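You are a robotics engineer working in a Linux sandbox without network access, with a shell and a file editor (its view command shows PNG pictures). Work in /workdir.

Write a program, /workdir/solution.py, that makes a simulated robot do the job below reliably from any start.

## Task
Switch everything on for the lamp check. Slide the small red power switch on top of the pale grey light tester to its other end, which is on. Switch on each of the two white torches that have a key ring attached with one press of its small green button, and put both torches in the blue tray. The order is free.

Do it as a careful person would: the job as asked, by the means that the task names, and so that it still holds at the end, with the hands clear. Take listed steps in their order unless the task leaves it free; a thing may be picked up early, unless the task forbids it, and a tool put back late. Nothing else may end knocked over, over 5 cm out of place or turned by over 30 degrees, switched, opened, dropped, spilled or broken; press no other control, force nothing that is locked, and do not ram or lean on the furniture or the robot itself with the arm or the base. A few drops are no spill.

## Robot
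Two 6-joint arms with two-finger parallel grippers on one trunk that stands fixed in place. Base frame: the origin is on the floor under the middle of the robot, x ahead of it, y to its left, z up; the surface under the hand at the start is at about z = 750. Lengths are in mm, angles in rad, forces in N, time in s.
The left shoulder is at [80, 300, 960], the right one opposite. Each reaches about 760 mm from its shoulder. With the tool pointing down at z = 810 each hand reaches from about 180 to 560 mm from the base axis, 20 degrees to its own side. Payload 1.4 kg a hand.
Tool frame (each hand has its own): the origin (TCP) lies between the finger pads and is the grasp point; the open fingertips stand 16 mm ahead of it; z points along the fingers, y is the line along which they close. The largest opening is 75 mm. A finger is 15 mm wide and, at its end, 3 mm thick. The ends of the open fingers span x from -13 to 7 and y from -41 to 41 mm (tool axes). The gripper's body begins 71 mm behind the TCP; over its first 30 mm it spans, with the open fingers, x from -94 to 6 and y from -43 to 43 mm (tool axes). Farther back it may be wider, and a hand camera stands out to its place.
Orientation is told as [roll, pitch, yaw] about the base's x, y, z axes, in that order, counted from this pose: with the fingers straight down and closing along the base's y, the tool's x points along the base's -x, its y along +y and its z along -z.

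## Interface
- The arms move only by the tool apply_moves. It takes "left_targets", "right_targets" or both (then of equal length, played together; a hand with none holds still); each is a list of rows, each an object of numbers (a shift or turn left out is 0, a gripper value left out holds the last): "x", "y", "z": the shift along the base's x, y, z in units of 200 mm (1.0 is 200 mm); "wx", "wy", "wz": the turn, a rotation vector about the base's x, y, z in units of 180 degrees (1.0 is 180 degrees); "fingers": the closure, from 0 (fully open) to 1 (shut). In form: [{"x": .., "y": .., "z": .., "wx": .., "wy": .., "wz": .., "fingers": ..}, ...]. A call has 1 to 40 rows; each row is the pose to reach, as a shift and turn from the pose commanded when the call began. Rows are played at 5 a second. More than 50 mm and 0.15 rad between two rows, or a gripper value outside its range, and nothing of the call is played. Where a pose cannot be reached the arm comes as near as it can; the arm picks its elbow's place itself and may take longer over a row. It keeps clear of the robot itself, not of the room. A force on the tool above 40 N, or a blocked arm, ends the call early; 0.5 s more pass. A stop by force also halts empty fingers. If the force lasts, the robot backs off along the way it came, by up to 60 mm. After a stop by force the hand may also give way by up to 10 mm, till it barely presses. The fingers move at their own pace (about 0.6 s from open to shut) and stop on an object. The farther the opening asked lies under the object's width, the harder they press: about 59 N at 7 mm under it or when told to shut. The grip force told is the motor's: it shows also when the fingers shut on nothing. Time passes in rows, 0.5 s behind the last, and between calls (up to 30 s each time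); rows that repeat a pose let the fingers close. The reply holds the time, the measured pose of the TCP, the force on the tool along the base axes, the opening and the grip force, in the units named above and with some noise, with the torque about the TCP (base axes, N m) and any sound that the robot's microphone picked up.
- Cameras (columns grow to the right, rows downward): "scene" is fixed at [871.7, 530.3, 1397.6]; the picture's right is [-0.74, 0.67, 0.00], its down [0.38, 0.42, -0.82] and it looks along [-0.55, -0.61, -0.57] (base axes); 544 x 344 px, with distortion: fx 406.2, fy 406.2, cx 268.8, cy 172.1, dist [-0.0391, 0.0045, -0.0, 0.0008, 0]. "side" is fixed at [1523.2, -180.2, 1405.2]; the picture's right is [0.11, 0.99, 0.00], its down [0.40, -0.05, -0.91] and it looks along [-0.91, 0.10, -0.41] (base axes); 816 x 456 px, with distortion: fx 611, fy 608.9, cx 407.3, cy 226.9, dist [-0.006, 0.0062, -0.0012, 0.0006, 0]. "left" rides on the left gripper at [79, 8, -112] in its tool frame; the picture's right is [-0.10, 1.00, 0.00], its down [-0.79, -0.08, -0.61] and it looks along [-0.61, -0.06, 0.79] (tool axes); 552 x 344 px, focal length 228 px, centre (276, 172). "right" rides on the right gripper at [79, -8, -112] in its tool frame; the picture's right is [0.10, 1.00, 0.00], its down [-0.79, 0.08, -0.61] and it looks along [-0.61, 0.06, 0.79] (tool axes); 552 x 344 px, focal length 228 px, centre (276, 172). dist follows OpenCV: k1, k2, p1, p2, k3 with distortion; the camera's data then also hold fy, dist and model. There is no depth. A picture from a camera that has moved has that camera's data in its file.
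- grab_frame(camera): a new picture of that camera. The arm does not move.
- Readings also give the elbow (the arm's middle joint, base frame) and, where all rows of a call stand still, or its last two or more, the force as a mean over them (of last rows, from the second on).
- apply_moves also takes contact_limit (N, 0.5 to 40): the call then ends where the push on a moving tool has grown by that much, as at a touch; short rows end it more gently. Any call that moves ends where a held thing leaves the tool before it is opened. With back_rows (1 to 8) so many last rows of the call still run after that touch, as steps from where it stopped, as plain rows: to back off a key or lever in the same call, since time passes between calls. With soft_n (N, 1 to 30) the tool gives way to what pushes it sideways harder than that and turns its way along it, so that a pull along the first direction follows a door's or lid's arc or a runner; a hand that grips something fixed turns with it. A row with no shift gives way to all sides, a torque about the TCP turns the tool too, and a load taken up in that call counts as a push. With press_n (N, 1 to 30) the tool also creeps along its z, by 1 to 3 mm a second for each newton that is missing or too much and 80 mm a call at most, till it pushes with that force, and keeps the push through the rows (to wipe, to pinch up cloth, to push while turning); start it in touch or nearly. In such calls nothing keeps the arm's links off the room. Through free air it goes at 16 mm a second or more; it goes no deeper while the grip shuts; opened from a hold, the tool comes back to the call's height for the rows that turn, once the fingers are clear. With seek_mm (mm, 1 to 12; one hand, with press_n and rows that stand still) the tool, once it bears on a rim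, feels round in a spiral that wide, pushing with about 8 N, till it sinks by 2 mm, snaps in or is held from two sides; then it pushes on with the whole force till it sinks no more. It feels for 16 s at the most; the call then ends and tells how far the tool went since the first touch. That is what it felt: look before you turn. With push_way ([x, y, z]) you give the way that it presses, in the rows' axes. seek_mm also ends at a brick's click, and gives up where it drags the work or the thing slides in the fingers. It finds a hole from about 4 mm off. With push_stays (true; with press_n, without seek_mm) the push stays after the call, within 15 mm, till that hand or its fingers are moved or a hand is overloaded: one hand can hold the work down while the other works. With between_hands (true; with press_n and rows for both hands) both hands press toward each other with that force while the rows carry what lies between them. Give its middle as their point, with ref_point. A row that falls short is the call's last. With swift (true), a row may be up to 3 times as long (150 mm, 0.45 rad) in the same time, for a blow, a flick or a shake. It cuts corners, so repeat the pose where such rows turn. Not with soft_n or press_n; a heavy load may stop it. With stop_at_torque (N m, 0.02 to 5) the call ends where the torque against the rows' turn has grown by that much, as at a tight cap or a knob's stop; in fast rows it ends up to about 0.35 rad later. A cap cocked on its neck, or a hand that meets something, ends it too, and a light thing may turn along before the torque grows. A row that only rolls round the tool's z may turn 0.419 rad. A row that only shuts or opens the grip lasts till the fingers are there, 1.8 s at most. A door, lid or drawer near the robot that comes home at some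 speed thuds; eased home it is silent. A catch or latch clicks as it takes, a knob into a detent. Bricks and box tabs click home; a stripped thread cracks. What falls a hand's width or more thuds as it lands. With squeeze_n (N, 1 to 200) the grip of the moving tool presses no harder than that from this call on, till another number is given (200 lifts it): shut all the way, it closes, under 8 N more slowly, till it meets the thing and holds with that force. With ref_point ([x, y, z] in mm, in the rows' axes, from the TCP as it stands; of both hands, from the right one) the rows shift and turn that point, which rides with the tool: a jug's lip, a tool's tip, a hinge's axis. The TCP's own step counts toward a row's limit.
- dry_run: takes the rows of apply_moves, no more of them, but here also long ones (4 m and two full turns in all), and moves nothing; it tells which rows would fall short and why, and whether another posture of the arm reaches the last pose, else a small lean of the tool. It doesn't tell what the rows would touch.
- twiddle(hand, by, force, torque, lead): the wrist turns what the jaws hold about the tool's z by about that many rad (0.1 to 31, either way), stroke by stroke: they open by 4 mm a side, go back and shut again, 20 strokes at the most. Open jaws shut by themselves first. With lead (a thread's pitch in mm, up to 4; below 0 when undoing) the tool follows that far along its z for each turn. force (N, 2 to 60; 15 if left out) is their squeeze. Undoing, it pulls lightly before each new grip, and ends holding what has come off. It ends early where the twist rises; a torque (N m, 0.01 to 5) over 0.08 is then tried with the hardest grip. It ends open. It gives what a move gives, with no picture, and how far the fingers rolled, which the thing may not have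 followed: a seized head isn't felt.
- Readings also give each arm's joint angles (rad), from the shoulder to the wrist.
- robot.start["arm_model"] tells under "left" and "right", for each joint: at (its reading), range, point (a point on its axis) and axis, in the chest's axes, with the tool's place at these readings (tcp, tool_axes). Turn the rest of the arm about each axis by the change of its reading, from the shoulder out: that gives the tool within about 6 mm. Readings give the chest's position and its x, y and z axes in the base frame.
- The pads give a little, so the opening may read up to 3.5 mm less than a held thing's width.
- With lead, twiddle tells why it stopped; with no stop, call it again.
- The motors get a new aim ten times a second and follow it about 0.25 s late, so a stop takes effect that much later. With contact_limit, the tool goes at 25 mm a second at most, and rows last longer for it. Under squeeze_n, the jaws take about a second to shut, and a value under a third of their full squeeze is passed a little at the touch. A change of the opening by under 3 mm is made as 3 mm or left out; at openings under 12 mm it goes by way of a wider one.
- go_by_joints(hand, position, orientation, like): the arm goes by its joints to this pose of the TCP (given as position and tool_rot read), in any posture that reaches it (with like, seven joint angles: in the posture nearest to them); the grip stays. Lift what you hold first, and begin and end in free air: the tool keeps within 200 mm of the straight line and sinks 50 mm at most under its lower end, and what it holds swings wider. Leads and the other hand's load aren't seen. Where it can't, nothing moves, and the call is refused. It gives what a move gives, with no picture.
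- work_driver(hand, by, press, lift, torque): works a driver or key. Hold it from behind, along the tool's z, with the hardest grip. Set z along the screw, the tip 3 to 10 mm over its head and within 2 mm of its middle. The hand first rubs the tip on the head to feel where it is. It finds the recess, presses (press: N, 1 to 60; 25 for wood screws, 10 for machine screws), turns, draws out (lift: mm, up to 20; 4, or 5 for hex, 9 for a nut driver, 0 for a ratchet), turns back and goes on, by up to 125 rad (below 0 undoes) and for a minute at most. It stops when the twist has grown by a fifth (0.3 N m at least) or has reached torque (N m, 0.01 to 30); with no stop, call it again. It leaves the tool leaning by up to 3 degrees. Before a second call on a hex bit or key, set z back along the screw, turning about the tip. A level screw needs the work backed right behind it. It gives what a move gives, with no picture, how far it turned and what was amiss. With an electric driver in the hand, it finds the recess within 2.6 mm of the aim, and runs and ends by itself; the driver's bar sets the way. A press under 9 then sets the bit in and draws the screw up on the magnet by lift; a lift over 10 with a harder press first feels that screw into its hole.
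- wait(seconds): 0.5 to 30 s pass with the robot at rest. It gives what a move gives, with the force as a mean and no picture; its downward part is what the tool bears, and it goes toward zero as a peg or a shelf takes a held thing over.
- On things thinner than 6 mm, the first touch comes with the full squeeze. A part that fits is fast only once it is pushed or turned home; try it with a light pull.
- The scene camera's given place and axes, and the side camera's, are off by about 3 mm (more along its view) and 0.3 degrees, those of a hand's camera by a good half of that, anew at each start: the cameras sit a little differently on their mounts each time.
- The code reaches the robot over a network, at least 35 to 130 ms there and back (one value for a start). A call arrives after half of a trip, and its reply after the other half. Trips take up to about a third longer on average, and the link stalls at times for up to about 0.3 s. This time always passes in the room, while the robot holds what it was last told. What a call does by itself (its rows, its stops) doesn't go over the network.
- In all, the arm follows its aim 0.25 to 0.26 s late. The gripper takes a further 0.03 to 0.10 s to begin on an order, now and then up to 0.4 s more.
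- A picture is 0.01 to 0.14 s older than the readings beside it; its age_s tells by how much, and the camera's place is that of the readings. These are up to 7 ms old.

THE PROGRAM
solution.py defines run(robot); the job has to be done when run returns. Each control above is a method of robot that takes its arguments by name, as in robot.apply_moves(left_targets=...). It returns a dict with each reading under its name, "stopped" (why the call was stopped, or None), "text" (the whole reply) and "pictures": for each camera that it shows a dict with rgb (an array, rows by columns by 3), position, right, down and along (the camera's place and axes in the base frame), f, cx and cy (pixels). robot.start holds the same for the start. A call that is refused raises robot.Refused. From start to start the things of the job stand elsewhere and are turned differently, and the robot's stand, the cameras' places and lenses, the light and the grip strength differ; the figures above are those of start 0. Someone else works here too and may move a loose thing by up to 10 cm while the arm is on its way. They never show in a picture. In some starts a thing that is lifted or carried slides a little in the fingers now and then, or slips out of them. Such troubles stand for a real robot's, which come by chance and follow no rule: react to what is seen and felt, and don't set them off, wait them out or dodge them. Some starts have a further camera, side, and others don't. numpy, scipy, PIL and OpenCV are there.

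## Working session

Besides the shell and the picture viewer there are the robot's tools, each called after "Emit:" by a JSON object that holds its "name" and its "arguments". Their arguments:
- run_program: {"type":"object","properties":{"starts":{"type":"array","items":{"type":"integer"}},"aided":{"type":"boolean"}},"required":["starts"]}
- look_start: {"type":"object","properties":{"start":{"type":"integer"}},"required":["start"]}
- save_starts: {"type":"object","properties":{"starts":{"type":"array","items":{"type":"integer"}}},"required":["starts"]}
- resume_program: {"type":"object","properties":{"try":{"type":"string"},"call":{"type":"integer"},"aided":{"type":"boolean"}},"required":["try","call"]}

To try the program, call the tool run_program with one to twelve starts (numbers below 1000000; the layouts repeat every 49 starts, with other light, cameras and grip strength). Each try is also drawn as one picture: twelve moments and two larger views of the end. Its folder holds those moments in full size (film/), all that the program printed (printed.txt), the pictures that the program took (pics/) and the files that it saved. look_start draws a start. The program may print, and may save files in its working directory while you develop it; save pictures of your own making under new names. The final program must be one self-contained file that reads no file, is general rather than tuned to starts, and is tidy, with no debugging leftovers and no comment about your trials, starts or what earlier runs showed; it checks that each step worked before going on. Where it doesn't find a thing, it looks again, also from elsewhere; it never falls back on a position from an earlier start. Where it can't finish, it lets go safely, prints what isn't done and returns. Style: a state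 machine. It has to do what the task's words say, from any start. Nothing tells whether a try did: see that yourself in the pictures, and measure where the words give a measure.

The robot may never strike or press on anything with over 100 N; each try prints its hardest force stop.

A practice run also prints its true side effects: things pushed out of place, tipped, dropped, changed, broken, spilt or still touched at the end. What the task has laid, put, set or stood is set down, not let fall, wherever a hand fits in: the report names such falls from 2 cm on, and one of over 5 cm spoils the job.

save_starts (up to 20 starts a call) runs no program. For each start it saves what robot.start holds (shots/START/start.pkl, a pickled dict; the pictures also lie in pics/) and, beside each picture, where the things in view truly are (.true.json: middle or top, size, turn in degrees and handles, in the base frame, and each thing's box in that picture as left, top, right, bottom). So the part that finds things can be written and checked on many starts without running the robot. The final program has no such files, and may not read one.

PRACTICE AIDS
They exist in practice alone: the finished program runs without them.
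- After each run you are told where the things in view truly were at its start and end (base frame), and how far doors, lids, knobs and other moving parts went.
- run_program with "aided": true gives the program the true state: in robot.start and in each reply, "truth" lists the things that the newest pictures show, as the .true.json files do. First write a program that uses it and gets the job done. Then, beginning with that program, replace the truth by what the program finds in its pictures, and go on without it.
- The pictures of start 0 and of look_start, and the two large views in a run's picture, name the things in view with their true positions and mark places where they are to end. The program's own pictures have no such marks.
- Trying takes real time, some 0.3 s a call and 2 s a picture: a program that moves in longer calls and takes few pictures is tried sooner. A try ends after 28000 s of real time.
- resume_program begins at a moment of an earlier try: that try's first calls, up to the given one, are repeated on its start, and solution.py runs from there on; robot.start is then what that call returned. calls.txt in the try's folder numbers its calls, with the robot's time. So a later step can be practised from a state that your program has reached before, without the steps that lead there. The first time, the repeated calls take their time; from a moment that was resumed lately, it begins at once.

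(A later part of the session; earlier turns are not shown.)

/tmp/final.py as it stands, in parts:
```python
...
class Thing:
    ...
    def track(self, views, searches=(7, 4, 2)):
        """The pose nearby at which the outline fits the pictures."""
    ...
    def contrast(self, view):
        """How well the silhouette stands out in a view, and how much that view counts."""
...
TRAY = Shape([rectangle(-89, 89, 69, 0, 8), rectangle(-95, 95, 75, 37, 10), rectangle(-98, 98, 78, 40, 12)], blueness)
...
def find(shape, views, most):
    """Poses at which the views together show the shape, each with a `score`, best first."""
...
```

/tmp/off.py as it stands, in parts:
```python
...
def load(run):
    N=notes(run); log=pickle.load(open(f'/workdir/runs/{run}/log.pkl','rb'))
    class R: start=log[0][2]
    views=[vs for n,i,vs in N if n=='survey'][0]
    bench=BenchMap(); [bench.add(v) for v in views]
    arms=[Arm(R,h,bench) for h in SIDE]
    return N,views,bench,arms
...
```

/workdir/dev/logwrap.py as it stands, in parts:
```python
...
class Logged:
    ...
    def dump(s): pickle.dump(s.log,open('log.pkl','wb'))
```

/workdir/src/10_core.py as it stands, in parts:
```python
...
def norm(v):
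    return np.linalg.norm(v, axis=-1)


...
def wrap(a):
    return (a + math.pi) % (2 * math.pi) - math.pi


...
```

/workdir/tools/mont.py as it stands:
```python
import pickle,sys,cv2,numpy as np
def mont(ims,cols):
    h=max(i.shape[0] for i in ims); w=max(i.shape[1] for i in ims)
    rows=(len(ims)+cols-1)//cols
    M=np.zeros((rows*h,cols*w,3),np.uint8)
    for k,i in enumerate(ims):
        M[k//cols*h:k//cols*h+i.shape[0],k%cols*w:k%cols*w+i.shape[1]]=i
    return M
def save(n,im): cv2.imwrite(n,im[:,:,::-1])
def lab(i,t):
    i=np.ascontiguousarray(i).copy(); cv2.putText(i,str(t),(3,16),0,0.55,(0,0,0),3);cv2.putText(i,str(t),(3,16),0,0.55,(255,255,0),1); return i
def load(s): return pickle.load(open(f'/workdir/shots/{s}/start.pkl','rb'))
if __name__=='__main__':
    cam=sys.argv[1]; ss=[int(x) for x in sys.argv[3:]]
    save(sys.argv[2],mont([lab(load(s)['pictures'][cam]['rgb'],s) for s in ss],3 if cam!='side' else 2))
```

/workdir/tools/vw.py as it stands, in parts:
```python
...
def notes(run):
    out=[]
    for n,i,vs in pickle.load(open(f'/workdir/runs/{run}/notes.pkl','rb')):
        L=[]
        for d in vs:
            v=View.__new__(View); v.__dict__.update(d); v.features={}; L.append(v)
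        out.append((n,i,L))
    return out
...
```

```bash
cd /workdir && cat src/40_things.py
```

```text
# ---------------------------------------------------------------- the things and how they look

def paleness(view):
    light = view.rgb.min(2).astype(np.float32)
    uv = view.project(WORK_AREA)
    bench = sample(light, uv)[view.shows(uv)]
    dark = np.clip(np.percentile(bench, 20), 40, 75) if len(bench) else 55
    return np.clip((np.sqrt(light / dark) - 1.05) / 0.85, 0, 1) * np.clip(1.3 - 1.6 * blueness(view), 0, 1)


def blueness(view):
    r, g, b = np.moveaxis(view.rgb.astype(np.float32), -1, 0)
    return np.clip((b - (r + g) / 2 - 20) / 55, 0, 1)


def redness(view):
    r, g, b = np.moveaxis(view.rgb.astype(np.float32), -1, 0)
    return np.clip((r - np.maximum(g, b) - 10) / 100, 0, 1)


def silhouette(rings_uv, shape):
    mask = np.zeros(shape, np.uint8)
    for pair in zip(rings_uv, rings_uv[1:]):
        cv2.fillConvexPoly(mask, cv2.convexHull((np.vstack(pair) * 16).astype(np.int32)), 1, shift=4)
    return mask


def rectangle(x0, x1, half_width, z, corner=1.0):
    """Eighty points round a level rectangle with rounded corners."""
    points = []
    corners = [(x1 - corner, half_width - corner), (x0 + corner, half_width - corner),
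               (x0 + corner, corner - half_width), (x1 - corner, corner - half_width)]
    for i, (a, b) in enumerate(zip(corners, corners[1:] + corners[:1])):
        angles = (i + np.r_[0.33, 0.67, np.ones(18)]) * math.pi / 2
        middles = np.vstack([a, a, np.linspace(a, b, 18)])
        points.append(np.c_[middles, np.full(20, z)] + corner * heading(angles))
    return np.vstack(points)


class Shape:
    """A solid given by a row of cross-sections, and the colour in which it stands out."""

    def __init__(self, rings, colour, coarse=np.s_[:, ::2]):
        self.rings, self.colour = np.array(rings), colour
        self.coarse = self.rings[coarse]
        self.radius = norm(self.rings[..., :2]).max()
        self.middle = (self.rings[..., 2].min() + self.rings[..., 2].max()) / 2

    def search(self, view, near, radius):
        """Poses near a point at which the silhouette matches the picture, best first."""
        step, half = self.radius / 22, 44
        n = half + math.ceil(radius / step)
        middle = near + self.middle * UP
        grid = plane_grid(near[0] - n * step, near[1] - n * step, 2 * n + 1, 2 * n + 1, step, middle[2])
        uv = view.project(grid)
        image = np.where(view.shows(uv), sample(view.feature(self.colour), uv), 0.4).astype(np.float32)
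        ray = middle - view.c
        found = []
        for yaw in np.radians(np.arange(0, 360, 10)):
            rays = Thing(self, near, yaw).place(self.coarse) - view.c
            flat = rays * (ray[2] / np.minimum(rays[..., 2:], -1)) - ray
            inside = silhouette(flat[..., 1::-1] / step + half, (2 * half + 1,) * 2) > 0
            rim = grow(inside, 4) & ~inside
            template = inside / max(inside.sum(), 1) - rim / max(rim.sum(), 1)
            _, best, _, (j, i) = cv2.minMaxLoc(cv2.matchTemplate(image, template.astype(np.float32), cv2.TM_CCORR))
            found.append((best, Thing(self, grid[i + half, j + half] - self.middle * UP, yaw)))
        return [thing for score, thing in sorted(found, key=lambda item: -item[0]) if score > 0.15]

    def match(self, view, near, radius):
        """The best fitting pose near a point, and the best one facing the other way."""
        found = self.search(view, near, radius)
        reverse = [t for t in found if abs(wrap(t.yaw - found[0].yaw)) > 2 and norm(t.p - found[0].p) < 20]
        widest = 0.18 * self.radius / view.pixel_size(near)
        searches = [pixels for pixels in (24, 14) if pixels < 1.4 * widest] + [7, 4, 2]
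        return sorted((t.track([view], searches) for t in found[:1] + reverse[:1]), key=lambda t: -t.fit)


class Thing:
    """A shape at a place on a level surface; `fit` is the share of its outline last confirmed."""

    def __init__(self, shape, p, yaw, fit=0.0):
        self.shape, self.p, self.yaw, self.fit = shape, np.array(p, float), yaw, fit

    def place(self, points):
        return np.asarray(points, float) @ rot_z(self.yaw).T + self.p

    def local(self, points):
        return (points - self.p) @ rot_z(self.yaw)

    def shifted(self, d):
        return Thing(self.shape, self.p + [d[0], d[1], 0], self.yaw + d[2] / self.shape.radius)

    def outline(self, view):
        """The shape's points that lie on its outline in this view, and the outline's normals."""
        uv = view.project(self.place(self.shape.rings))
        # For the points far outside the picture, their ring's most central one stands in.
        out = norm(uv - view.centre)
        uv = np.where((out > 600)[..., None], uv[np.arange(len(uv)), out.argmin(1)][:, None], uv)
        scale = min(4.0, 700 / np.ptp(uv, axis=(0, 1)).max())
        fine = scale * (uv - uv.min((0, 1))) + 12
        mask = silhouette(fine, (int(fine[..., 1].max()) + 12, int(fine[..., 0].max()) + 12))
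        u, v = np.moveaxis(fine.round().astype(int), -1, 0)
        on = (cv2.distanceTransform(mask, cv2.DIST_L2, 5)[v, u] < 1.5) & (out <= 600)
        dv, du = np.gradient(blur(mask, 5))
        normals = -np.stack([du[v, u], dv[v, u]], -1)[on]
        return self.shape.rings[on], normals / (norm(normals)[:, None] + 1e-9)

    def edges(self, view, search):
        """Outline points with an edge near them, their normals, the edges, and how many were sought."""
        if view.shows(view.project(self.place(self.shape.coarse))).mean() < 0.25:
            return np.zeros((0, 3)), np.zeros((0, 2)), np.zeros((0, 2)), 0
        points, normals = self.outline(view)
        uv = view.project(self.place(points))
        t = np.arange(-search - 0.75, search + 0.76, 0.25)
        profile = sample(view.feature(self.shape.colour), uv[:, None] + normals[:, None] * t[:, None])
        drop = profile[:, :-6] - profile[:, 6:]
        k = drop.argmax(1)
        edges = uv + normals * t[3:-3][k][:, None]
        visible = view.shows(uv, 3)
        found = visible & view.shows(edges) & (drop.max(1) > 0.06) & (k > 0) & (k < drop.shape[1] - 1)
        return points[found], normals[found], edges[found], max(visible.sum(), 0.6 * len(points))

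    def track(self, views, searches=(7, 4, 2)):
        """The pose nearby at which the outline fits the pictures."""
        thing = self
        for search in searches:
            seen = [(view, *thing.edges(view, search)) for view in views]
            if sum(len(item[1]) for item in seen) < 15:
                return Thing(self.shape, self.p, self.yaw)

            def misses(d):
                return np.concatenate([dot(view.project(thing.shifted(d).place(points)) - edges, normals)
                                       for view, points, normals, edges, _ in seen])

            best = least_squares(lambda d: np.r_[misses(d), 0.05 * d], np.zeros(3),
                                 loss="cauchy", f_scale=search / 4).x
            share = (np.abs(misses(best)) < 1.2).sum() / sum(item[4] for item in seen)
            thing = thing.shifted(best)
        thing.fit = share
        return thing

    def contrast(self, view):
        """How well the silhouette stands out in a view, and how much that view counts."""
        uv = view.project(self.place(self.shape.coarse))
        if view.shows(uv).mean() < 0.3:
            return 0.0, 0.0
        inside = silhouette(uv, view.hidden.shape) > 0
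        rim = grow(inside, max(2, round(math.sqrt(inside.sum()) / 8))) & ~inside & ~view.hidden
        image = view.feature(self.shape.colour)
        inside &= ~view.hidden
        if not inside.any() or not rim.any():
            return 0.0, 0.0
        return image[inside].mean() - image[rim].mean(), view.shows(uv).mean() ** 2 / view.pixel_size(self.p)


def torch_shape(side):
    """A torch lying flat, head at +x, with its button on the right (side 1) or on the left (-1)."""
    sections = np.array([  # x, left, right, half height, thickest at
        [-31.5, 3.2, -1.2, 3.7, 0.8], [-30, 8.5, -7.1, 5.5, 0.7], [-27, 12.4, -10.9, 8.1, 0.6],
        [-23, 15.1, -13.7, 10.4, 0.7], [-18, 16.3, -15.5, 12.7, 2.2], [-12, 16.4, -16.4, 14.2, 3.3],
        [-6, 16.4, -16.3, 14.4, 3.4], [0, 16.0, -15.4, 13.4, 3.3], [4, 15.4, -14.1, 11.1, 3.1],
        [8, 13.0, -12.7, 8.3, 3.1], [11, 12.7, -8.8, 10.7, 2.6], [14, 13.7, -9.8, 11.6, 2.4],
        [18, 14.7, -10.7, 12.5, 2.3], [24, 15.0, -11.0, 13.0, 2.3], [31.5, 15.2, -11.2, 13.2, 2.3]])
    xs, t = np.linspace(-31.5, 31.5, 43), np.linspace(0, 2 * math.pi, 48, endpoint=False)
    left, right, half, thickest = [np.interp(xs, sections[:, 0], column)[:, None] for column in sections.T[1:]]
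    y = thickest + np.where(np.cos(t) > 0, left - thickest, thickest - right) * np.cos(t)
    rings = np.stack([xs[:, None] + 0 * y, y, half * np.sin(t)], -1) @ euler("YX", rad(-2.5), rad(-10)).T
    return Shape(rings * [1, side, 1] + TORCH_AXIS * UP, paleness, np.s_[::3, ::3])


WORK_AREA = plane_grid(300, -360, 36, 72, 10, BENCH_Z)
TORCH_AXIS = 12.2
TORCH = {side: torch_shape(side) for side in (1, -1)}
HOUSING_TOP = 62.0
TESTER = Shape([rectangle(-115, 115, 45, z) for z in (0, 8)]
               + [rectangle(39, 113.5, 44, z) for z in (8, 35, HOUSING_TOP)], paleness)
SLIDER = Shape([rectangle(-4, 4, 5.5, z)[::2] for z in (1.3, 4.8, 8.3)], redness)
SLIDER_OFF, SLIDER_TRAVEL = np.array([57.0, -29.0, HOUSING_TOP]), 10.0
TRAY_FLOOR = np.array([86.0, 66.0, 4.0])
TRAY = Shape([rectangle(-89, 89, 69, 0, 8), rectangle(-95, 95, 75, 37, 10), rectangle(-98, 98, 78, 40, 12)], blueness)


def ring_evidence(torch, view):
    """How clearly a picture shows a key ring lying at the torch's tail (0 to 1)."""
    x, y = combinations(np.arange(-66, -8, 1.25), np.arange(-35, 35, 1.25))
    centres = np.stack([x, y, np.full_like(x, 1.5)], -1)[np.hypot(x + 31, y) < 35][:, None]
    ways = heading(np.linspace(0, 2 * math.pi, 24, endpoint=False))
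    blue = blur(np.sqrt(view.rgb[..., 2].astype(np.float32)), 0.5)
    inner, wire, outer = [view.project(torch.place(centres + r * ways)) for r in (6.5, 11, 15.5)]
    ridge = sample(blue, wire) - np.maximum(sample(blue, inner), sample(blue, outer))
    body = grow(silhouette(view.project(torch.place(torch.shape.coarse)), blue.shape), 1).astype(np.float32)
    seen = view.shows(wire) & (sample(body, wire) + sample(body, outer) < 0.5)
    return ((np.clip(ridge, -1, 1) * seen).sum(1) / np.maximum(seen.sum(1), 17)).max()


def slot_evidence(torch, view):
    """Above 0 if the dark slot, and with it the button, is on the torch's right."""
    light = view.rgb[..., 1].astype(np.float32)
    right, left = [sample(light, view.project(torch.place(plane_grid(-16, y, 13, 5, 1, 24)))).mean() for y in (-8, 4)]
    return (left - right) / (left + right)


def find(shape, views, most):
    """Poses at which the views together show the shape, each with a `score`, best first."""
    step = shape.radius / 8
    grid = plane_grid(150, -620, round(660 / step), round(1240 / step), step, BENCH_Z + shape.middle)
    total, weight = 0.0, 1e-6
    for view in views:
        uv = view.project(grid)
        share = view.shows(uv) / view.pixel_size(grid)
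        total, weight = total + share * sample(view.feature(shape.colour), uv), weight + share
    blobs = blur(total / weight, 2.5) - blur(total / weight, 7)
    reach = np.minimum(*[norm((grid - shoulder(hand))[..., :2]) for hand in SIDE])
    peaks = (blobs == cv2.dilate(blobs, np.ones((7, 7)))) & (blobs > 0.08) & (reach < 750)
    found = []
    for seed in grid[peaks][np.argsort(-blobs[peaks])][:most]:
        around = seed + 0.8 * shape.radius * heading(np.arange(12) * math.pi / 6)
        ranked = sorted(views, key=lambda v: -v.shows(v.project(around)).mean() ** 3 / v.pixel_size(seed))
        for view in ranked[:3]:
            for thing in shape.match(view, seed - shape.middle * UP, 0.6 * shape.radius):
                contrasts, weights = np.array([thing.contrast(v) for v in views]).T
                thing.score = thing.fit * (contrasts @ weights) / (weights.sum() + 1e-9)
                found.append(thing)
    return sorted(found, key=lambda thing: -thing.score)


def relocate(thing, view, radius=0):
    """The thing's pose in a new picture, sought within a radius if it has moved; None if it is not there.

    A picture taken at a flat angle, or with the thing partly hidden, can only confirm a pose.
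    """
    ray = thing.p + thing.shape.middle * UP - view.c
    shown = view.shows(view.project(thing.place(thing.shape.coarse))).mean()
    pose = max(thing.track([view]), thing.track([view], (3, 2)), key=lambda t: t.fit)
    if not radius and (-ray[2] < 0.55 * norm(ray) or shown < 0.7):
        return thing if shown < 0.5 or pose.fit > 0.45 or thing.contrast(view)[0] > 0.08 else None
    if radius and (pose.fit < 0.8 or pose.contrast(view)[0] < 0.4):
        pose = max([pose] + thing.shape.match(view, thing.p, radius),
                   key=lambda t: t.fit * t.contrast(view)[0] * (1.15 if t is pose else 1))
    return pose if pose.fit > 0.45 and pose.contrast(view)[0] > 0.2 else None


def find_slider(tester, view):
    """The red slider on a tester and how far it is from its off end, or None."""
    found = SLIDER.search(view, tester.place(SLIDER_OFF + [SLIDER_TRAVEL / 2, 0, 0]), 16)
    slider = found and Thing(SLIDER, found[0].p, tester.yaw).track([view], (3, 2))
    if not slider or slider.contrast(view)[0] < 0.25:
        return None
    slider.yaw, slider.travel = tester.yaw, (tester.local(slider.p) - SLIDER_OFF)[0]
    return slider


def find_tester(views):
    for tester in find(TESTER, views, 4)[:6]:
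        tester = tester.track(views, (9, 6, 4, 2))
        if tester.fit > 0.35 and any(find_slider(tester, view) for view in views):
            return tester
    return None


def find_tray(views):
    found = find(TRAY, views, 4)
    return found[0].track(views, (4, 2)) if found and found[0].score > 0.48 else None


def in_tray(torch, tray):
    return tray is not None and (np.abs(tray.local(torch.p)[:2]) < TRAY_FLOOR[:2] - 5).all()


def find_torches(views, tray, known):
    """Up to two torches with a key ring. One in the tray, or near where one was known, may hide its ring."""
    torches = []
    for torch in find(TORCH[1], views, 24):
        if len(torches) == 2 or torch.score < 0.28:
            break
        if any(norm(torch.p - other.p) < 28 for other in torches):
            continue
        ring = max([ring_evidence(torch, view) for view in views if view.pixel_size(torch.p) < 2.4], default=0)
        expected = any(norm(torch.p - other.pose.p) < 130 for other in known)
        print('      cand', torch.p.round(0), round(math.degrees(wrap(torch.yaw))), round(torch.score, 2), round(ring, 2), expected) #DEV
        if in_tray(torch, tray):
            torch.p[2] += TRAY_FLOOR[2]
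            torches.append(torch)
        elif (ring > 0.45 and torch.score + ring > 1.05) or (expected and torch.score > 0.4):
            torches.append(torch)
    return torches
```

```bash
cd /workdir && cat src/50_terrain.py; cat /tmp/off.py; cat tools/vw.py
```

```text
# ---------------------------------------------------------------- what stands in the way

SPOT_YAWS = np.radians(np.arange(0, 360, 15))


def gripper_points(opening):
    """Points all over the fingers, and a little under the gripper's body and its camera, in the tool frame."""
    front = polyline(np.vstack([FINGER_INNER, [[-55, 1.5, -40], [-97, 2, -58]]]), 6)
    back = polyline(np.vstack([FINGER_OUTER, [[9, 24, -55]]]), 6)
    thickness = np.interp(-front[:, 2], [-15, -8, 9, 38, 55], [3, 5.5, 8, 16, 24])
    edges = np.vstack([front, front + np.outer(thickness, [0, 1, 0]), back, back * [1, 0, 1]])
    half = max(opening / 2 + 24, 45)
    plate = combinations(np.linspace(-97, 8, 10), np.linspace(-half, half, 10), [-55.0])
    camera = combinations([20, 35, 50, 65, 78, 91, 104], [-22, -11, 0, 11, 22], [-100.0])
    return np.vstack([finger(edges, 1, opening), finger(edges, -1, opening),
                      np.stack(plate, -1), np.stack(camera, -1)])


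class Terrain:
    """The height of the bench and of what stands on it, as a map."""

    STEP = 3.0
    GRID = plane_grid(60, -660, 270, 440, STEP, BENCH_Z)

    def __init__(self, heights):
        self.heights = np.array(heights, np.float32)
        self.widened = {}

    def cells(self, points):
        index = (np.asarray(points)[..., :2] - self.GRID[0, 0, :2]) / self.STEP
        return np.clip(index.round().astype(np.int32), 0, np.array(self.heights.shape, np.int32) - 1)

    def set_level(self, points, height=None):
        """Puts the area that the points span at this height; by default a little over the highest of them."""
        height = points[..., 2].max() + 5 if height is None else height
        cells = np.ascontiguousarray(self.cells(points).reshape(-1, 2)[:, ::-1])
        cv2.fillConvexPoly(self.heights, cv2.convexHull(cells), float(height))

    def at(self, values, points):
        return values[tuple(np.moveaxis(self.cells(points), -1, 0))]

    def clearance(self, p, R, points, margin):
        """For tool poses, the least height of the points over anything within margin of them."""
        if margin not in self.widened:
            size = 2 * round(margin / self.STEP) + 1
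            self.widened[margin] = cv2.dilate(self.heights, cv2.getStructuringElement(cv2.MORPH_ELLIPSE, (size, size)))
        placed = p[..., None, :] + points @ np.swapaxes(R, -1, -2)
        return (placed[..., 2] - self.at(self.widened[margin], placed)).min(-1)


class Scene:
    """What a survey found: the things of the job, the loose clutter and the bench's extent."""

    def __init__(self, views, bench, known=()):
        views = [view for view in views if view]
        self.tester, self.tray = find_tester(views), find_tray(views)
        self.torches = [Torch(pose) for pose in find_torches(views, self.tray, known)]
        self.inherit(known)
        grid = Terrain.GRID + 4 * UP
        least = np.full(grid.shape[:2], 2.0)
        for view in views:
            uv = view.project(grid)
            least = np.where(view.shows(uv), np.minimum(least, sample(view.feature(paleness), uv)), least)
        self.clutter = Terrain(np.where(grow((least > 0.35) & (least < 2), 1), BENCH_Z + 18, BENCH_Z))
        for torch in self.torches:
            self.clutter.set_level(torch.pose.place(rectangle(-34, 34, 18, 0)), BENCH_Z)
        for thing in filter(None, (self.tester, self.tray)):
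            self.clutter.set_level(thing.place(thing.shape.rings * 1.03), BENCH_Z)
        ink = (bench.total / (bench.weight + 1e-6))[::2, ::2]
        self.printed = blur(ink * ink, 5) > 0.04 ** 2

    def inherit(self, known):
        """Carries over what was known of each torch from the nearest one of an earlier survey."""
        pairs = sorted(((new, old) for new in self.torches for old in known),
                       key=lambda pair: norm(pair[0].pose.p - pair[1].pose.p))
        while pairs:
            new, old = pairs[0]
            new.lit, new.strokes = old.lit, old.strokes
            pairs = [pair for pair in pairs if pair[0] is not new and pair[1] is not old]

    def masked(self, view):
        """The view without the pixels that the tester's housing covers."""
        view = copy.copy(view)
        housing = self.tester.place(TESTER.rings[2:]) if self.tester else np.zeros((0, 0, 3))
        ahead = housing[(housing - view.c) @ view.R[:, 2] > 15]
        if len(ahead) > 2:
            view.hidden = view.hidden | grow(silhouette([view.project(ahead)] * 2, view.hidden.shape), 2)
        return view

    def move_tray(self, tray):
        """Takes in the tray's new pose, with the torches in it, and tells how far its rim has moved."""
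        old, self.tray = self.tray, tray
        tray.yaw = old.yaw + wrap(2 * (tray.yaw - old.yaw)) / 2
        for torch in self.torches:
            if in_tray(torch.pose, old):
                torch.pose = Thing(torch.pose.shape, tray.place(old.local(torch.pose.p)),
                                   torch.pose.yaw + tray.yaw - old.yaw)
        return norm(tray.place(TRAY.coarse) - old.place(TRAY.coarse)).max()

    def terrain(self, without=None, clutter=True):
        terrain = Terrain(self.clutter.heights if clutter else Terrain.GRID[..., 2])
        if self.tray:
            terrain.set_level(self.tray.place(TRAY.rings))
            x, y, z = TRAY_FLOOR
            terrain.set_level(self.tray.place(rectangle(2 - x, x - 2, y - 2, 0)), BENCH_Z + z)
        for torch in self.torches:
            if torch is not without:
                terrain.set_level(torch.pose.place(torch.pose.shape.coarse))
        if self.tester and without is not self.tester:
            terrain.set_level(self.tester.place(TESTER.rings[:2]), BENCH_Z + 18)
            terrain.set_level(self.tester.place(TESTER.rings[2:]))
            terrain.set_level(self.tester.place(SLIDER.rings + SLIDER_OFF))
        return terrain

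    def room(self, torch, points):
        """How far the bench is free round these points, apart from the torch."""
        terrain = self.terrain(without=torch)
        free = self.printed & (terrain.heights <= BENCH_Z)
        return Terrain.STEP * terrain.at(cv2.distanceTransform(free.astype(np.uint8), cv2.DIST_L2, 5), points)

    def stations(self, torch):
        """Spots (x, y, z, yaw) on the free bench where a torch may be laid, and the room round each."""
        spots = np.stack(combinations(np.arange(250, 600, 25), np.arange(-300, 301, 25), [BENCH_Z], SPOT_YAWS), -1)
        room = self.room(torch, spots)
        return spots[room > 42], room[room > 42]

    def slots(self):
        """Spots in the two halves of the tray, and how far each leaves the ring from the walls."""
        x, y, z, yaw = combinations([-46, -36, 36, 46], [-22, 0, 22], [TRAY_FLOOR[2]], SPOT_YAWS)
        middles = np.stack([x, y, z], -1)
        room = (TRAY_FLOOR - np.abs(middles - 50 * heading(yaw)))[:, :2].min(1)
        return np.c_[self.tray.place(middles), yaw + self.tray.yaw], room


class Torch:
    """What is known of a torch: its pose, its button's side, whether it is lit and how often that was tried."""

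    def __init__(self, pose):
        self.pose, self.side, self.lit, self.strokes = pose, 1, False, 0

    def turn_over(self):
        self.side = -self.side
        self.pose = Thing(TORCH[self.side], self.pose.p, self.pose.yaw)

    def spot(self):
        return np.r_[self.pose.p, self.pose.yaw]


exec(open('/workdir/tools/vw.py').read())
def load(run):
    N=notes(run); log=pickle.load(open(f'/workdir/runs/{run}/log.pkl','rb'))
    class R: start=log[0][2]
    views=[vs for n,i,vs in N if n=='survey'][0]
    bench=BenchMap(); [bench.add(v) for v in views]
    arms=[Arm(R,h,bench) for h in SIDE]
    return N,views,bench,arms
def pinches2(middle, opening, floor, pad=PAD, skews=(0,), rolls=(0, -10, 10, -18, 18, -25, 25), ways=(0,180), pitches=(-25,-15, 0, 10, 20, 27, 33, 38)):
    way, skew, pitch, roll = np.radians(combinations(ways, skews, pitches, rolls))
    R = tool_axes(way + skew, pitch, roll)
    opening = np.minimum(opening + 16 * np.abs(skew) - 14 * np.abs(roll)*(opening<70),75)
    p = middle - turned(R, pad)
    lowest = p[:, 2] + (R[:, 2] @ gripper_points(0).T).min(1) - opening / 2 * np.abs(R[:, 2, 1])
    p[:, 2] += np.maximum(floor * (1 - 1.8 * np.abs(roll)) - lowest, 0)
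    return Holds(p, R, opening, 0.1 * np.abs(pitch - 0.1) + 0.5 * np.abs(roll) + 0.4 * np.abs(skew))
def ang(h): return Rotation.from_matrix(h.R @ TOOL_DOWN).as_euler('ZXY', degrees=True).round() * [1, 1, -1]
import pickle,sys,glob
sys.path.insert(0,'/workdir/tools')
for f in sorted(glob.glob('/workdir/src/*.py')): exec(compile(open(f).read(),f,'exec'))
from mont import *
np.set_printoptions(suppress=True,linewidth=170)
def views(run):
    out={}
    for k,d in pickle.load(open(f'/workdir/runs/{run}/views.pkl','rb')).items():
        if isinstance(d,dict):
            v=View.__new__(View); v.__dict__.update(d); v.features={}; out[k]=v
        else: out[k]=d
    return out
def notes(run):
    out=[]
    for n,i,vs in pickle.load(open(f'/workdir/runs/{run}/notes.pkl','rb')):
        L=[]
        for d in vs:
            v=View.__new__(View); v.__dict__.update(d); v.features={}; L.append(v)
        out.append((n,i,L))
    return out
def crop(v,P,half=25,z=8,draw=()):
    u=v.project(P).round().astype(int); x0,y0=u[0]-half,u[1]-half
    im=cv2.warpAffine(v.rgb,np.array([[z,0,-x0*z+(z-1)/2],[0,z,-y0*z+(z-1)/2]],float),(2*half*z,2*half*z),flags=cv2.INTER_CUBIC)
    for pts,col in draw:
        for q in v.project(np.asarray(pts).reshape(-1,3)):
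            cv2.circle(im,(int((q[0]-x0)*z+(z-1)/2),int((q[1]-y0)*z+(z-1)/2)),1,col,-1)
    return im
```

```bash
cd /workdir && cat > /tmp/t1.py <<'P'
exec(open('/workdir/tools/vw.py').read())
N=notes('037_start100')
S=[vs for n,i,vs in N if n=='survey']
for vs in S:
    print(len(vs),[ (v.c.round(), v.located) for v in vs])
    for t in find(TRAY,vs,4)[:8]:
        cw=np.array([t.contrast(v) for v in vs])
        print('  ',t.p.round(),round(math.degrees(wrap(t.yaw))),'fit',round(t.fit,2),'score',round(t.score,2),cw[:,0].round(2),cw[:,1].round(2))
vs=S[1]
ims=[cv2.resize(v.rgb,(552,344)) for v in vs]
while len(ims)%3: ims.append(np.zeros_like(ims[0]))
im=np.vstack([np.hstack(ims[i:i+3]) for i in range(0,len(ims),3)])
cv2.imwrite('v/s100.png',im[...,::-1])
P
python /tmp/t1.py
```

```text
7 [(array([271., 140., 998.]), True), (array([399., 164., 995.]), True), (array([ 286., -153., 1008.]), True), (array([ 391., -163.,  989.]), True), (array([ 299., -566.,  954.]), True), (array([1462., -334., 1567.]), False), (array([1026., -667., 1116.]), False)]
   [ 495. -298.  750.] -180 fit 1.0 score 0.86 [0.73 0.68 0.92 0.92 0.   0.9  0.86] [0.3  0.11 0.48 0.21 0.   0.3  0.54]
   [ 495. -298.  750.] 0 fit 1.0 score 0.86 [0.73 0.68 0.92 0.92 0.   0.9  0.86] [0.3  0.11 0.48 0.21 0.   0.3  0.54]
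   [ 495. -297.  750.] -180 fit 0.95 score 0.81 [0.72 0.68 0.91 0.93 0.   0.89 0.87] [0.3  0.11 0.47 0.21 0.   0.3  0.54]
   [ 496. -296.  750.] 0 fit 0.95 score 0.81 [0.72 0.68 0.91 0.93 0.   0.89 0.87] [0.3  0.11 0.47 0.21 0.   0.3  0.54]
   [ 498. -299.  750.] 0 fit 0.88 score 0.76 [0.75 0.71 0.94 0.96 0.   0.89 0.85] [0.3  0.11 0.48 0.21 0.   0.3  0.54]
   [ 498. -299.  750.] -180 fit 0.88 score 0.76 [0.75 0.71 0.94 0.96 0.   0.89 0.85] [0.3  0.11 0.48 0.21 0.   0.3  0.54]
   [ 426. -699.  750.] -91 fit 0.93 score 0.56 [0.   0.   0.   0.   0.52 0.92 0.  ] [0.   0.   0.   0.   0.67 0.17 0.  ]
   [ 426. -699.  750.] 89 fit 0.93 score 0.56 [0.   0.   0.   0.   0.52 0.92 0.  ] [0.   0.   0.   0.   0.67 0.17 0.  ]
7 [(array([ 287., -146., 1009.]), True), (array([ 390., -163.,  989.]), True), (array([ 344., -306.,  984.]), True), (array([293., 151., 987.]), True), (array([393., 167., 988.]), True), (array([1462., -334., 1567.]), False), (array([1026., -667., 1116.]), False)]
   [ 426. -698.  750.] -91 fit 0.93 score 0.86 [0.   0.   0.   0.   0.   0.92 0.  ] [0.   0.   0.   0.   0.   0.17 0.  ]
   [ 426. -698.  750.] 89 fit 0.93 score 0.86 [0.   0.   0.   0.   0.   0.92 0.  ] [0.   0.   0.   0.   0.   0.17 0.  ]
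   [ 495. -297.  750.] 0 fit 0.94 score 0.68 [0.76 0.7  0.78 0.57 0.58 0.74 0.71] [0.53 0.21 0.61 0.17 0.13 0.3  0.54]
   [ 495. -297.  750.] -180 fit 0.94 score 0.68 [0.76 0.7  0.78 0.57 0.58 0.74 0.71] [0.53 0.21 0.61 0.17 0.13 0.3  0.54]
   [ 499. -298.  750.] -179 fit 0.8 score 0.6 [0.8  0.75 0.81 0.6  0.61 0.74 0.7 ] [0.52 0.21 0.63 0.17 0.13 0.3  0.54]
   [ 499. -298.  750.] 1 fit 0.8 score 0.6 [0.8  0.75 0.81 0.6  0.61 0.74 0.7 ] [0.52 0.21 0.63 0.17 0.13 0.3  0.54]
   [ 507. -302.  750.] -180 fit 0.48 score 0.3 [0.74 0.67 0.57 0.61 0.6  0.64 0.61] [0.51 0.24 0.62 0.18 0.13 0.3  0.55]
   [ 507. -302.  750.] 0 fit 0.48 score 0.3 [0.73 0.67 0.56 0.61 0.6  0.64 0.61] [0.5  0.24 0.63 0.18 0.13 0.3  0.55]
7 [(array([ 287., -149., 1009.]), True), (array([ 391., -162.,  987.]), True), (array([ 298., -567.,  956.]), True), (array([ 293.,  148., 1000.]), True), (array([394., 165., 992.]), True), (array([1462., -334., 1567.]), False), (array([1026., -667., 1116.]), False)]
   [ 501. -298.  750.] 0 fit 0.99 score 0.71 [0.77 0.72 0.   0.62 0.55 0.75 0.71] [0.51 0.22 0.   0.18 0.13 0.3  0.55]
   [ 501. -298.  750.] 180 fit 0.99 score 0.71 [0.77 0.72 0.   0.62 0.55 0.75 0.71] [0.51 0.22 0.   0.18 0.13 0.3  0.55]
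   [ 501. -296.  750.] 0 fit 0.96 score 0.69 [0.76 0.72 0.   0.62 0.55 0.75 0.71] [0.51 0.23 0.   0.18 0.13 0.3  0.54]
   [ 501. -296.  750.] 180 fit 0.96 score 0.69 [0.76 0.72 0.   0.62 0.55 0.75 0.71] [0.51 0.23 0.   0.18 0.13 0.3  0.54]
   [ 426. -698.  750.] 90 fit 0.93 score 0.56 [0.   0.   0.52 0.   0.   0.92 0.  ] [0.   0.   0.65 0.   0.   0.17 0.  ]
   [ 426. -698.  750.] -90 fit 0.93 score 0.56 [0.   0.   0.52 0.   0.   0.92 0.  ] [0.   0.   0.65 0.   0.   0.17 0.  ]
   [ 513. -300.  750.] 0 fit 0.6 score 0.39 [0.73 0.71 0.   0.63 0.56 0.66 0.61] [0.46 0.23 0.   0.2  0.15 0.3  0.56]
   [ 513. -300.  750.] -180 fit 0.6 score 0.39 [0.73 0.71 0.   0.63 0.56 0.66 0.61] [0.46 0.23 0.   0.2  0.15 0.3  0.56]
```

View /workdir/v/s100.png

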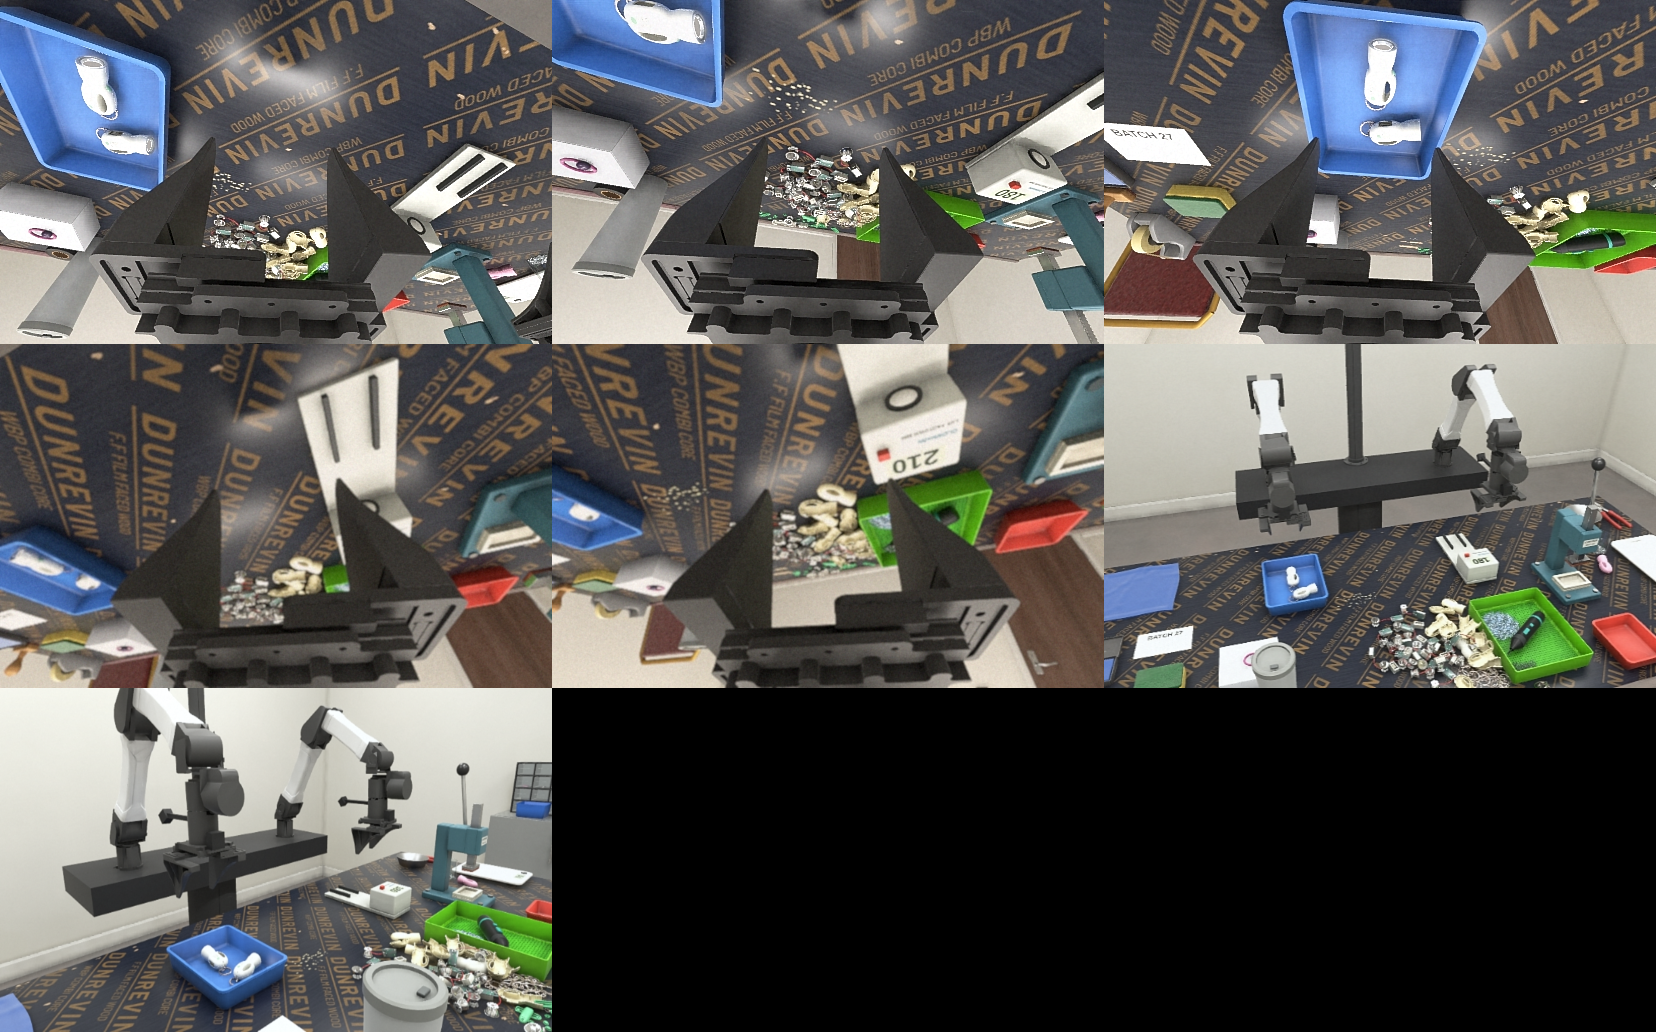

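```bash
cd /workdir && nproc && cat > /tmp/t2.py <<'P'
exec(open('/workdir/tools/vw.py').read())
import multiprocessing as mp, os
cv2.setNumThreads(1)
def work(run):
    out=[]
    try: N=notes(run)
    except Exception as e: return out
    for k,vs in enumerate([vs for n,i,vs in N if n=='survey']):
        c=[]
        for t in find(TRAY,vs,4):
            if any(norm(t.p-o[0])<60 for o in c): continue
            w=sum(t.contrast(v)[1] for v in vs)
            j=t.track(vs,(4,2))
            c.append((t.p,t.score,w,j.fit,len(vs)))
        out.append((run,k,c))
    return out
runs=[os.path.basename(d) for p in ('028','029','030','031','032','034','037') for d in sorted(glob.glob(f'/workdir/runs/{p}_*'))]
with mp.Pool(os.cpu_count()) as P: R=sum(P.map(work,runs),[])
pickle.dump(R,open('/tmp/tray.pkl','wb'))
print(len(R))
P
OMP_NUM_THREADS=1 OPENBLAS_NUM_THREADS=1 timeout 560 python /tmp/t2.py; python - <<'P'
import pickle,numpy as np
R=pickle.load(open('/tmp/tray.pkl','rb'))
T=[];F=[]
for run,k,c in R:
    c=sorted(c,key=lambda x:-x[1]*x[2])
    T.append(c[0][1:4])
    for x in c[1:]:
        if x[1]>0.25: F.append((run,k,x[0].round(),*np.round(x[1:4],2)))
print(np.percentile(T,[0,5,50,100],axis=0).round(2))
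for f in sorted(F,key=lambda f:-f[3])[:25]: print(f)
P
```

```text
2
109
[[0.54 1.36 0.59]
 [0.69 1.66 0.62]
 [0.82 2.25 0.74]
 [0.93 3.05 0.82]]
('037_start100', 1, array([ 426., -698.,  750.]), np.float64(0.86), np.float64(0.17), np.float64(0.6))
('037_start100', 0, array([ 426., -699.,  750.]), np.float64(0.56), np.float64(0.84), np.float64(0.48))
('037_start100', 2, array([ 426., -698.,  750.]), np.float64(0.56), np.float64(0.82), np.float64(0.49))
('037_start102', 0, array([ 377., -651.,  750.]), np.float64(0.49), np.float64(0.17), np.float64(0.6))
('037_start102', 1, array([ 377., -651.,  750.]), np.float64(0.48), np.float64(0.17), np.float64(0.6))
('030_start69', 1, array([ 427., -644.,  750.]), np.float64(0.44), np.float64(0.68), np.float64(0.45))
('030_start69', 0, array([ 427., -644.,  750.]), np.float64(0.43), np.float64(0.68), np.float64(0.47))
('031_start73', 2, array([ 406., -638.,  750.]), np.float64(0.43), np.float64(0.26), np.float64(0.54))
('031_start74', 0, array([ 434., -580.,  750.]), np.float64(0.43), np.float64(0.07), np.float64(0.63))
('030_start61', 1, array([ 388., -649.,  750.]), np.float64(0.42), np.float64(0.52), np.float64(0.39))
('031_start73', 0, array([ 407., -638.,  750.]), np.float64(0.41), np.float64(0.26), np.float64(0.54))
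('031_start73', 1, array([ 407., -639.,  750.]), np.float64(0.41), np.float64(0.26), np.float64(0.53))
('031_start74', 1, array([ 434., -580.,  750.]), np.float64(0.41), np.float64(0.07), np.float64(0.62))
('028_start22', 0, array([ 475., -679.,  750.]), np.float64(0.4), np.float64(0.35), np.float64(0.47))
('029_start55', 1, array([ 459., -585.,  750.]), np.float64(0.4), np.float64(0.41), np.float64(0.42))
('030_start55', 0, array([ 459., -585.,  750.]), np.float64(0.4), np.float64(0.36), np.float64(0.48))
('030_start61', 0, array([ 389., -649.,  750.]), np.float64(0.4), np.float64(0.52), np.float64(0.4))
('028_start910041', 1, array([ 376., -658.,  750.]), np.float64(0.39), np.float64(0.25), np.float64(0.35))
('029_start910041', 0, array([ 376., -658.,  750.]), np.float64(0.39), np.float64(0.25), np.float64(0.36))
('029_start910041', 1, array([ 376., -658.,  750.]), np.float64(0.39), np.float64(0.25), np.float64(0.36))
('028_start22', 1, array([ 475., -679.,  750.]), np.float64(0.38), np.float64(0.35), np.float64(0.48))
('028_start910041', 0, array([ 376., -658.,  750.]), np.float64(0.38), np.float64(0.25), np.float64(0.36))
('028_start910041', 2, array([ 376., -658.,  750.]), np.float64(0.38), np.float64(0.25), np.float64(0.34))
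('029_start55', 0, array([ 459., -585.,  750.]), np.float64(0.38), np.float64(0.36), np.float64(0.49))
('029_start910041', 2, array([ 376., -658.,  750.]), np.float64(0.37), np.float64(0.25), np.float64(0.35))
```

```bash
cd /workdir && python - <<'P'
import pickle,numpy as np
R=pickle.load(open('/tmp/tray.pkl','rb'))
T=[];F=[];Q=[]
for run,k,c in R:
    c=sorted(c,key=lambda x:-x[1]*x[2])
    T.append((c[0][1]*c[0][2],c[0][1],run,k,c[0][0].round()))
    if len(c)>1: F.append(c[1][1]*c[1][2]); Q.append(T[-1][0]/max(F[-1],1e-3))
for t in sorted(T,key=lambda t:t[0])[:5]: print(t)
for t in sorted(T,key=lambda t:t[1])[:5]: print(t)
print(sorted(np.round(F,2))[-8:], sorted(np.round(Q,1))[:8])
P
ls shots | head -50 | tr '\n' ' '; ls tools; grep -n "class View" -A62 src/10_core.py
```

```text
(np.float64(0.8222263498317842), np.float64(0.6050845631310946), '029_start59', 1, array([ 370., -352.,  750.]))
(np.float64(1.0821000581747957), np.float64(0.746760280489454), '029_start59', 0, array([ 373., -344.,  750.]))
(np.float64(1.0877627571567243), np.float64(0.6612071526672161), '037_start121', 1, array([ 296., -144.,  750.]))
(np.float64(1.157788562140596), np.float64(0.7094710432991798), '037_start134', 1, array([ 386., -234.,  750.]))
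(np.float64(1.2290587238223378), np.float64(0.7255656869426733), '030_start69', 1, array([ 377., -264.,  750.]))
(np.float64(1.3662834560608283), np.float64(0.5431975981370121), '030_start63', 1, array([ 614., -376.,  750.]))
(np.float64(1.644123297362758), np.float64(0.587686161669362), '034_start35', 1, array([ 445., -128.,  750.]))
(np.float64(0.8222263498317842), np.float64(0.6050845631310946), '029_start59', 1, array([ 370., -352.,  750.]))
(np.float64(1.0877627571567243), np.float64(0.6612071526672161), '037_start121', 1, array([ 296., -144.,  750.]))
(np.float64(1.6984613989999149), np.float64(0.6829256264351984), '037_start100', 1, array([ 495., -297.,  750.]))
[np.float64(0.21), np.float64(0.22), np.float64(0.23), np.float64(0.24), np.float64(0.29), np.float64(0.3), np.float64(0.46), np.float64(0.47)] [np.float64(2.9), np.float64(3.5), np.float64(4.1), np.float64(5.0), np.float64(5.3), np.float64(6.4), np.float64(6.5), np.float64(6.7)]
0 1 10 11 12 13 14 15 16 17 18 19 2 20 21 22 23 24 25 26 27 28 29 3 4 5 6 7 8 9 crop.py
geo.py
grips.py
lit.py
lst.py
map.pkl
mont.py
offs.py
offstat.py
orbit.pkl
reg.py
res.sh
slid.py
sub.py
testertest.py
tr.py
trays.py
traytest.py
vw.py
zoom.py
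157:class View:
158-    """A picture with its camera.
159-
160-    `hidden` marks the pixels that the own gripper covers; `located` tells whether the bench's print confirmed the pose.
161-    """
162-
163-    def __init__(self, picture):
164-        self.rgb = np.asarray(picture["rgb"])
165-        self.c = np.array(picture["position"], float)
166-        axes = np.array([picture["right"], picture["down"], picture["along"]], float).T
167-        self.R = Rotation.from_matrix(axes).as_matrix()
168-        self.f = np.array([picture["f"], picture.get("fy", picture["f"])], float)
169-        self.centre = np.array([picture["cx"], picture["cy"]], float) - 0.5
170-        self.dist = np.array(picture.get("dist", [0.0] * 5), float)
171-        self.hidden = np.zeros(self.rgb.shape[:2], bool)
172-        self.features, self.located = {}, False
173-
174-    def feature(self, colour):
175-        if colour not in self.features:
176-            self.features[colour] = blur(colour(self), 0.6)
177-        return self.features[colour]
178-
179-    def placed(self, c, R):
180-        view = copy.copy(self)
181-        view.c, view.R = c, R
182-        return view
183-
184-    def project(self, points):
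185-        q = (np.asarray(points, float) - self.c) @ self.R
186-        depth = np.maximum(q[..., 2], 1.0)
187-        x, y = q[..., 0] / depth, q[..., 1] / depth
188-        if self.dist.any():
189-            k1, k2, p1, p2, k3 = self.dist
190-            r = np.minimum(x * x + y * y, 2.0)
191-            k = 1 + r * (k1 + r * (k2 + r * k3))
192-            x, y = x * k + 2 * p1 * x * y + p2 * (r + 2 * x * x), y * k + p1 * (r + 2 * y * y) + 2 * p2 * x * y
193-        return np.stack([x, y], -1) * self.f + self.centre
194-
195-    def shows(self, uv, border=1):
196-        """Whether pixels lie in the picture and clear of the gripper."""
197-        rows, cols = self.hidden.shape
198-        u, v = uv[..., 0], uv[..., 1]
199-        inside = (u >= border) & (u <= cols - 1 - border) & (v >= border) & (v <= rows - 1 - border)
200-        return inside & ~self.hidden[np.clip(v, 0, rows - 1).round().astype(int),
201-                                     np.clip(u, 0, cols - 1).round().astype(int)]
202-
203-    def pixel_size(self, points):
204-        """Millimetres of a level surface per pixel at these points."""
205-        d = np.asarray(points, float) - self.c
206-        return np.sqrt(np.maximum(d @ self.R[:, 2], 1) ** 3 / np.maximum(-d[..., 2], 1)) / self.f[0]
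207-
208-
```

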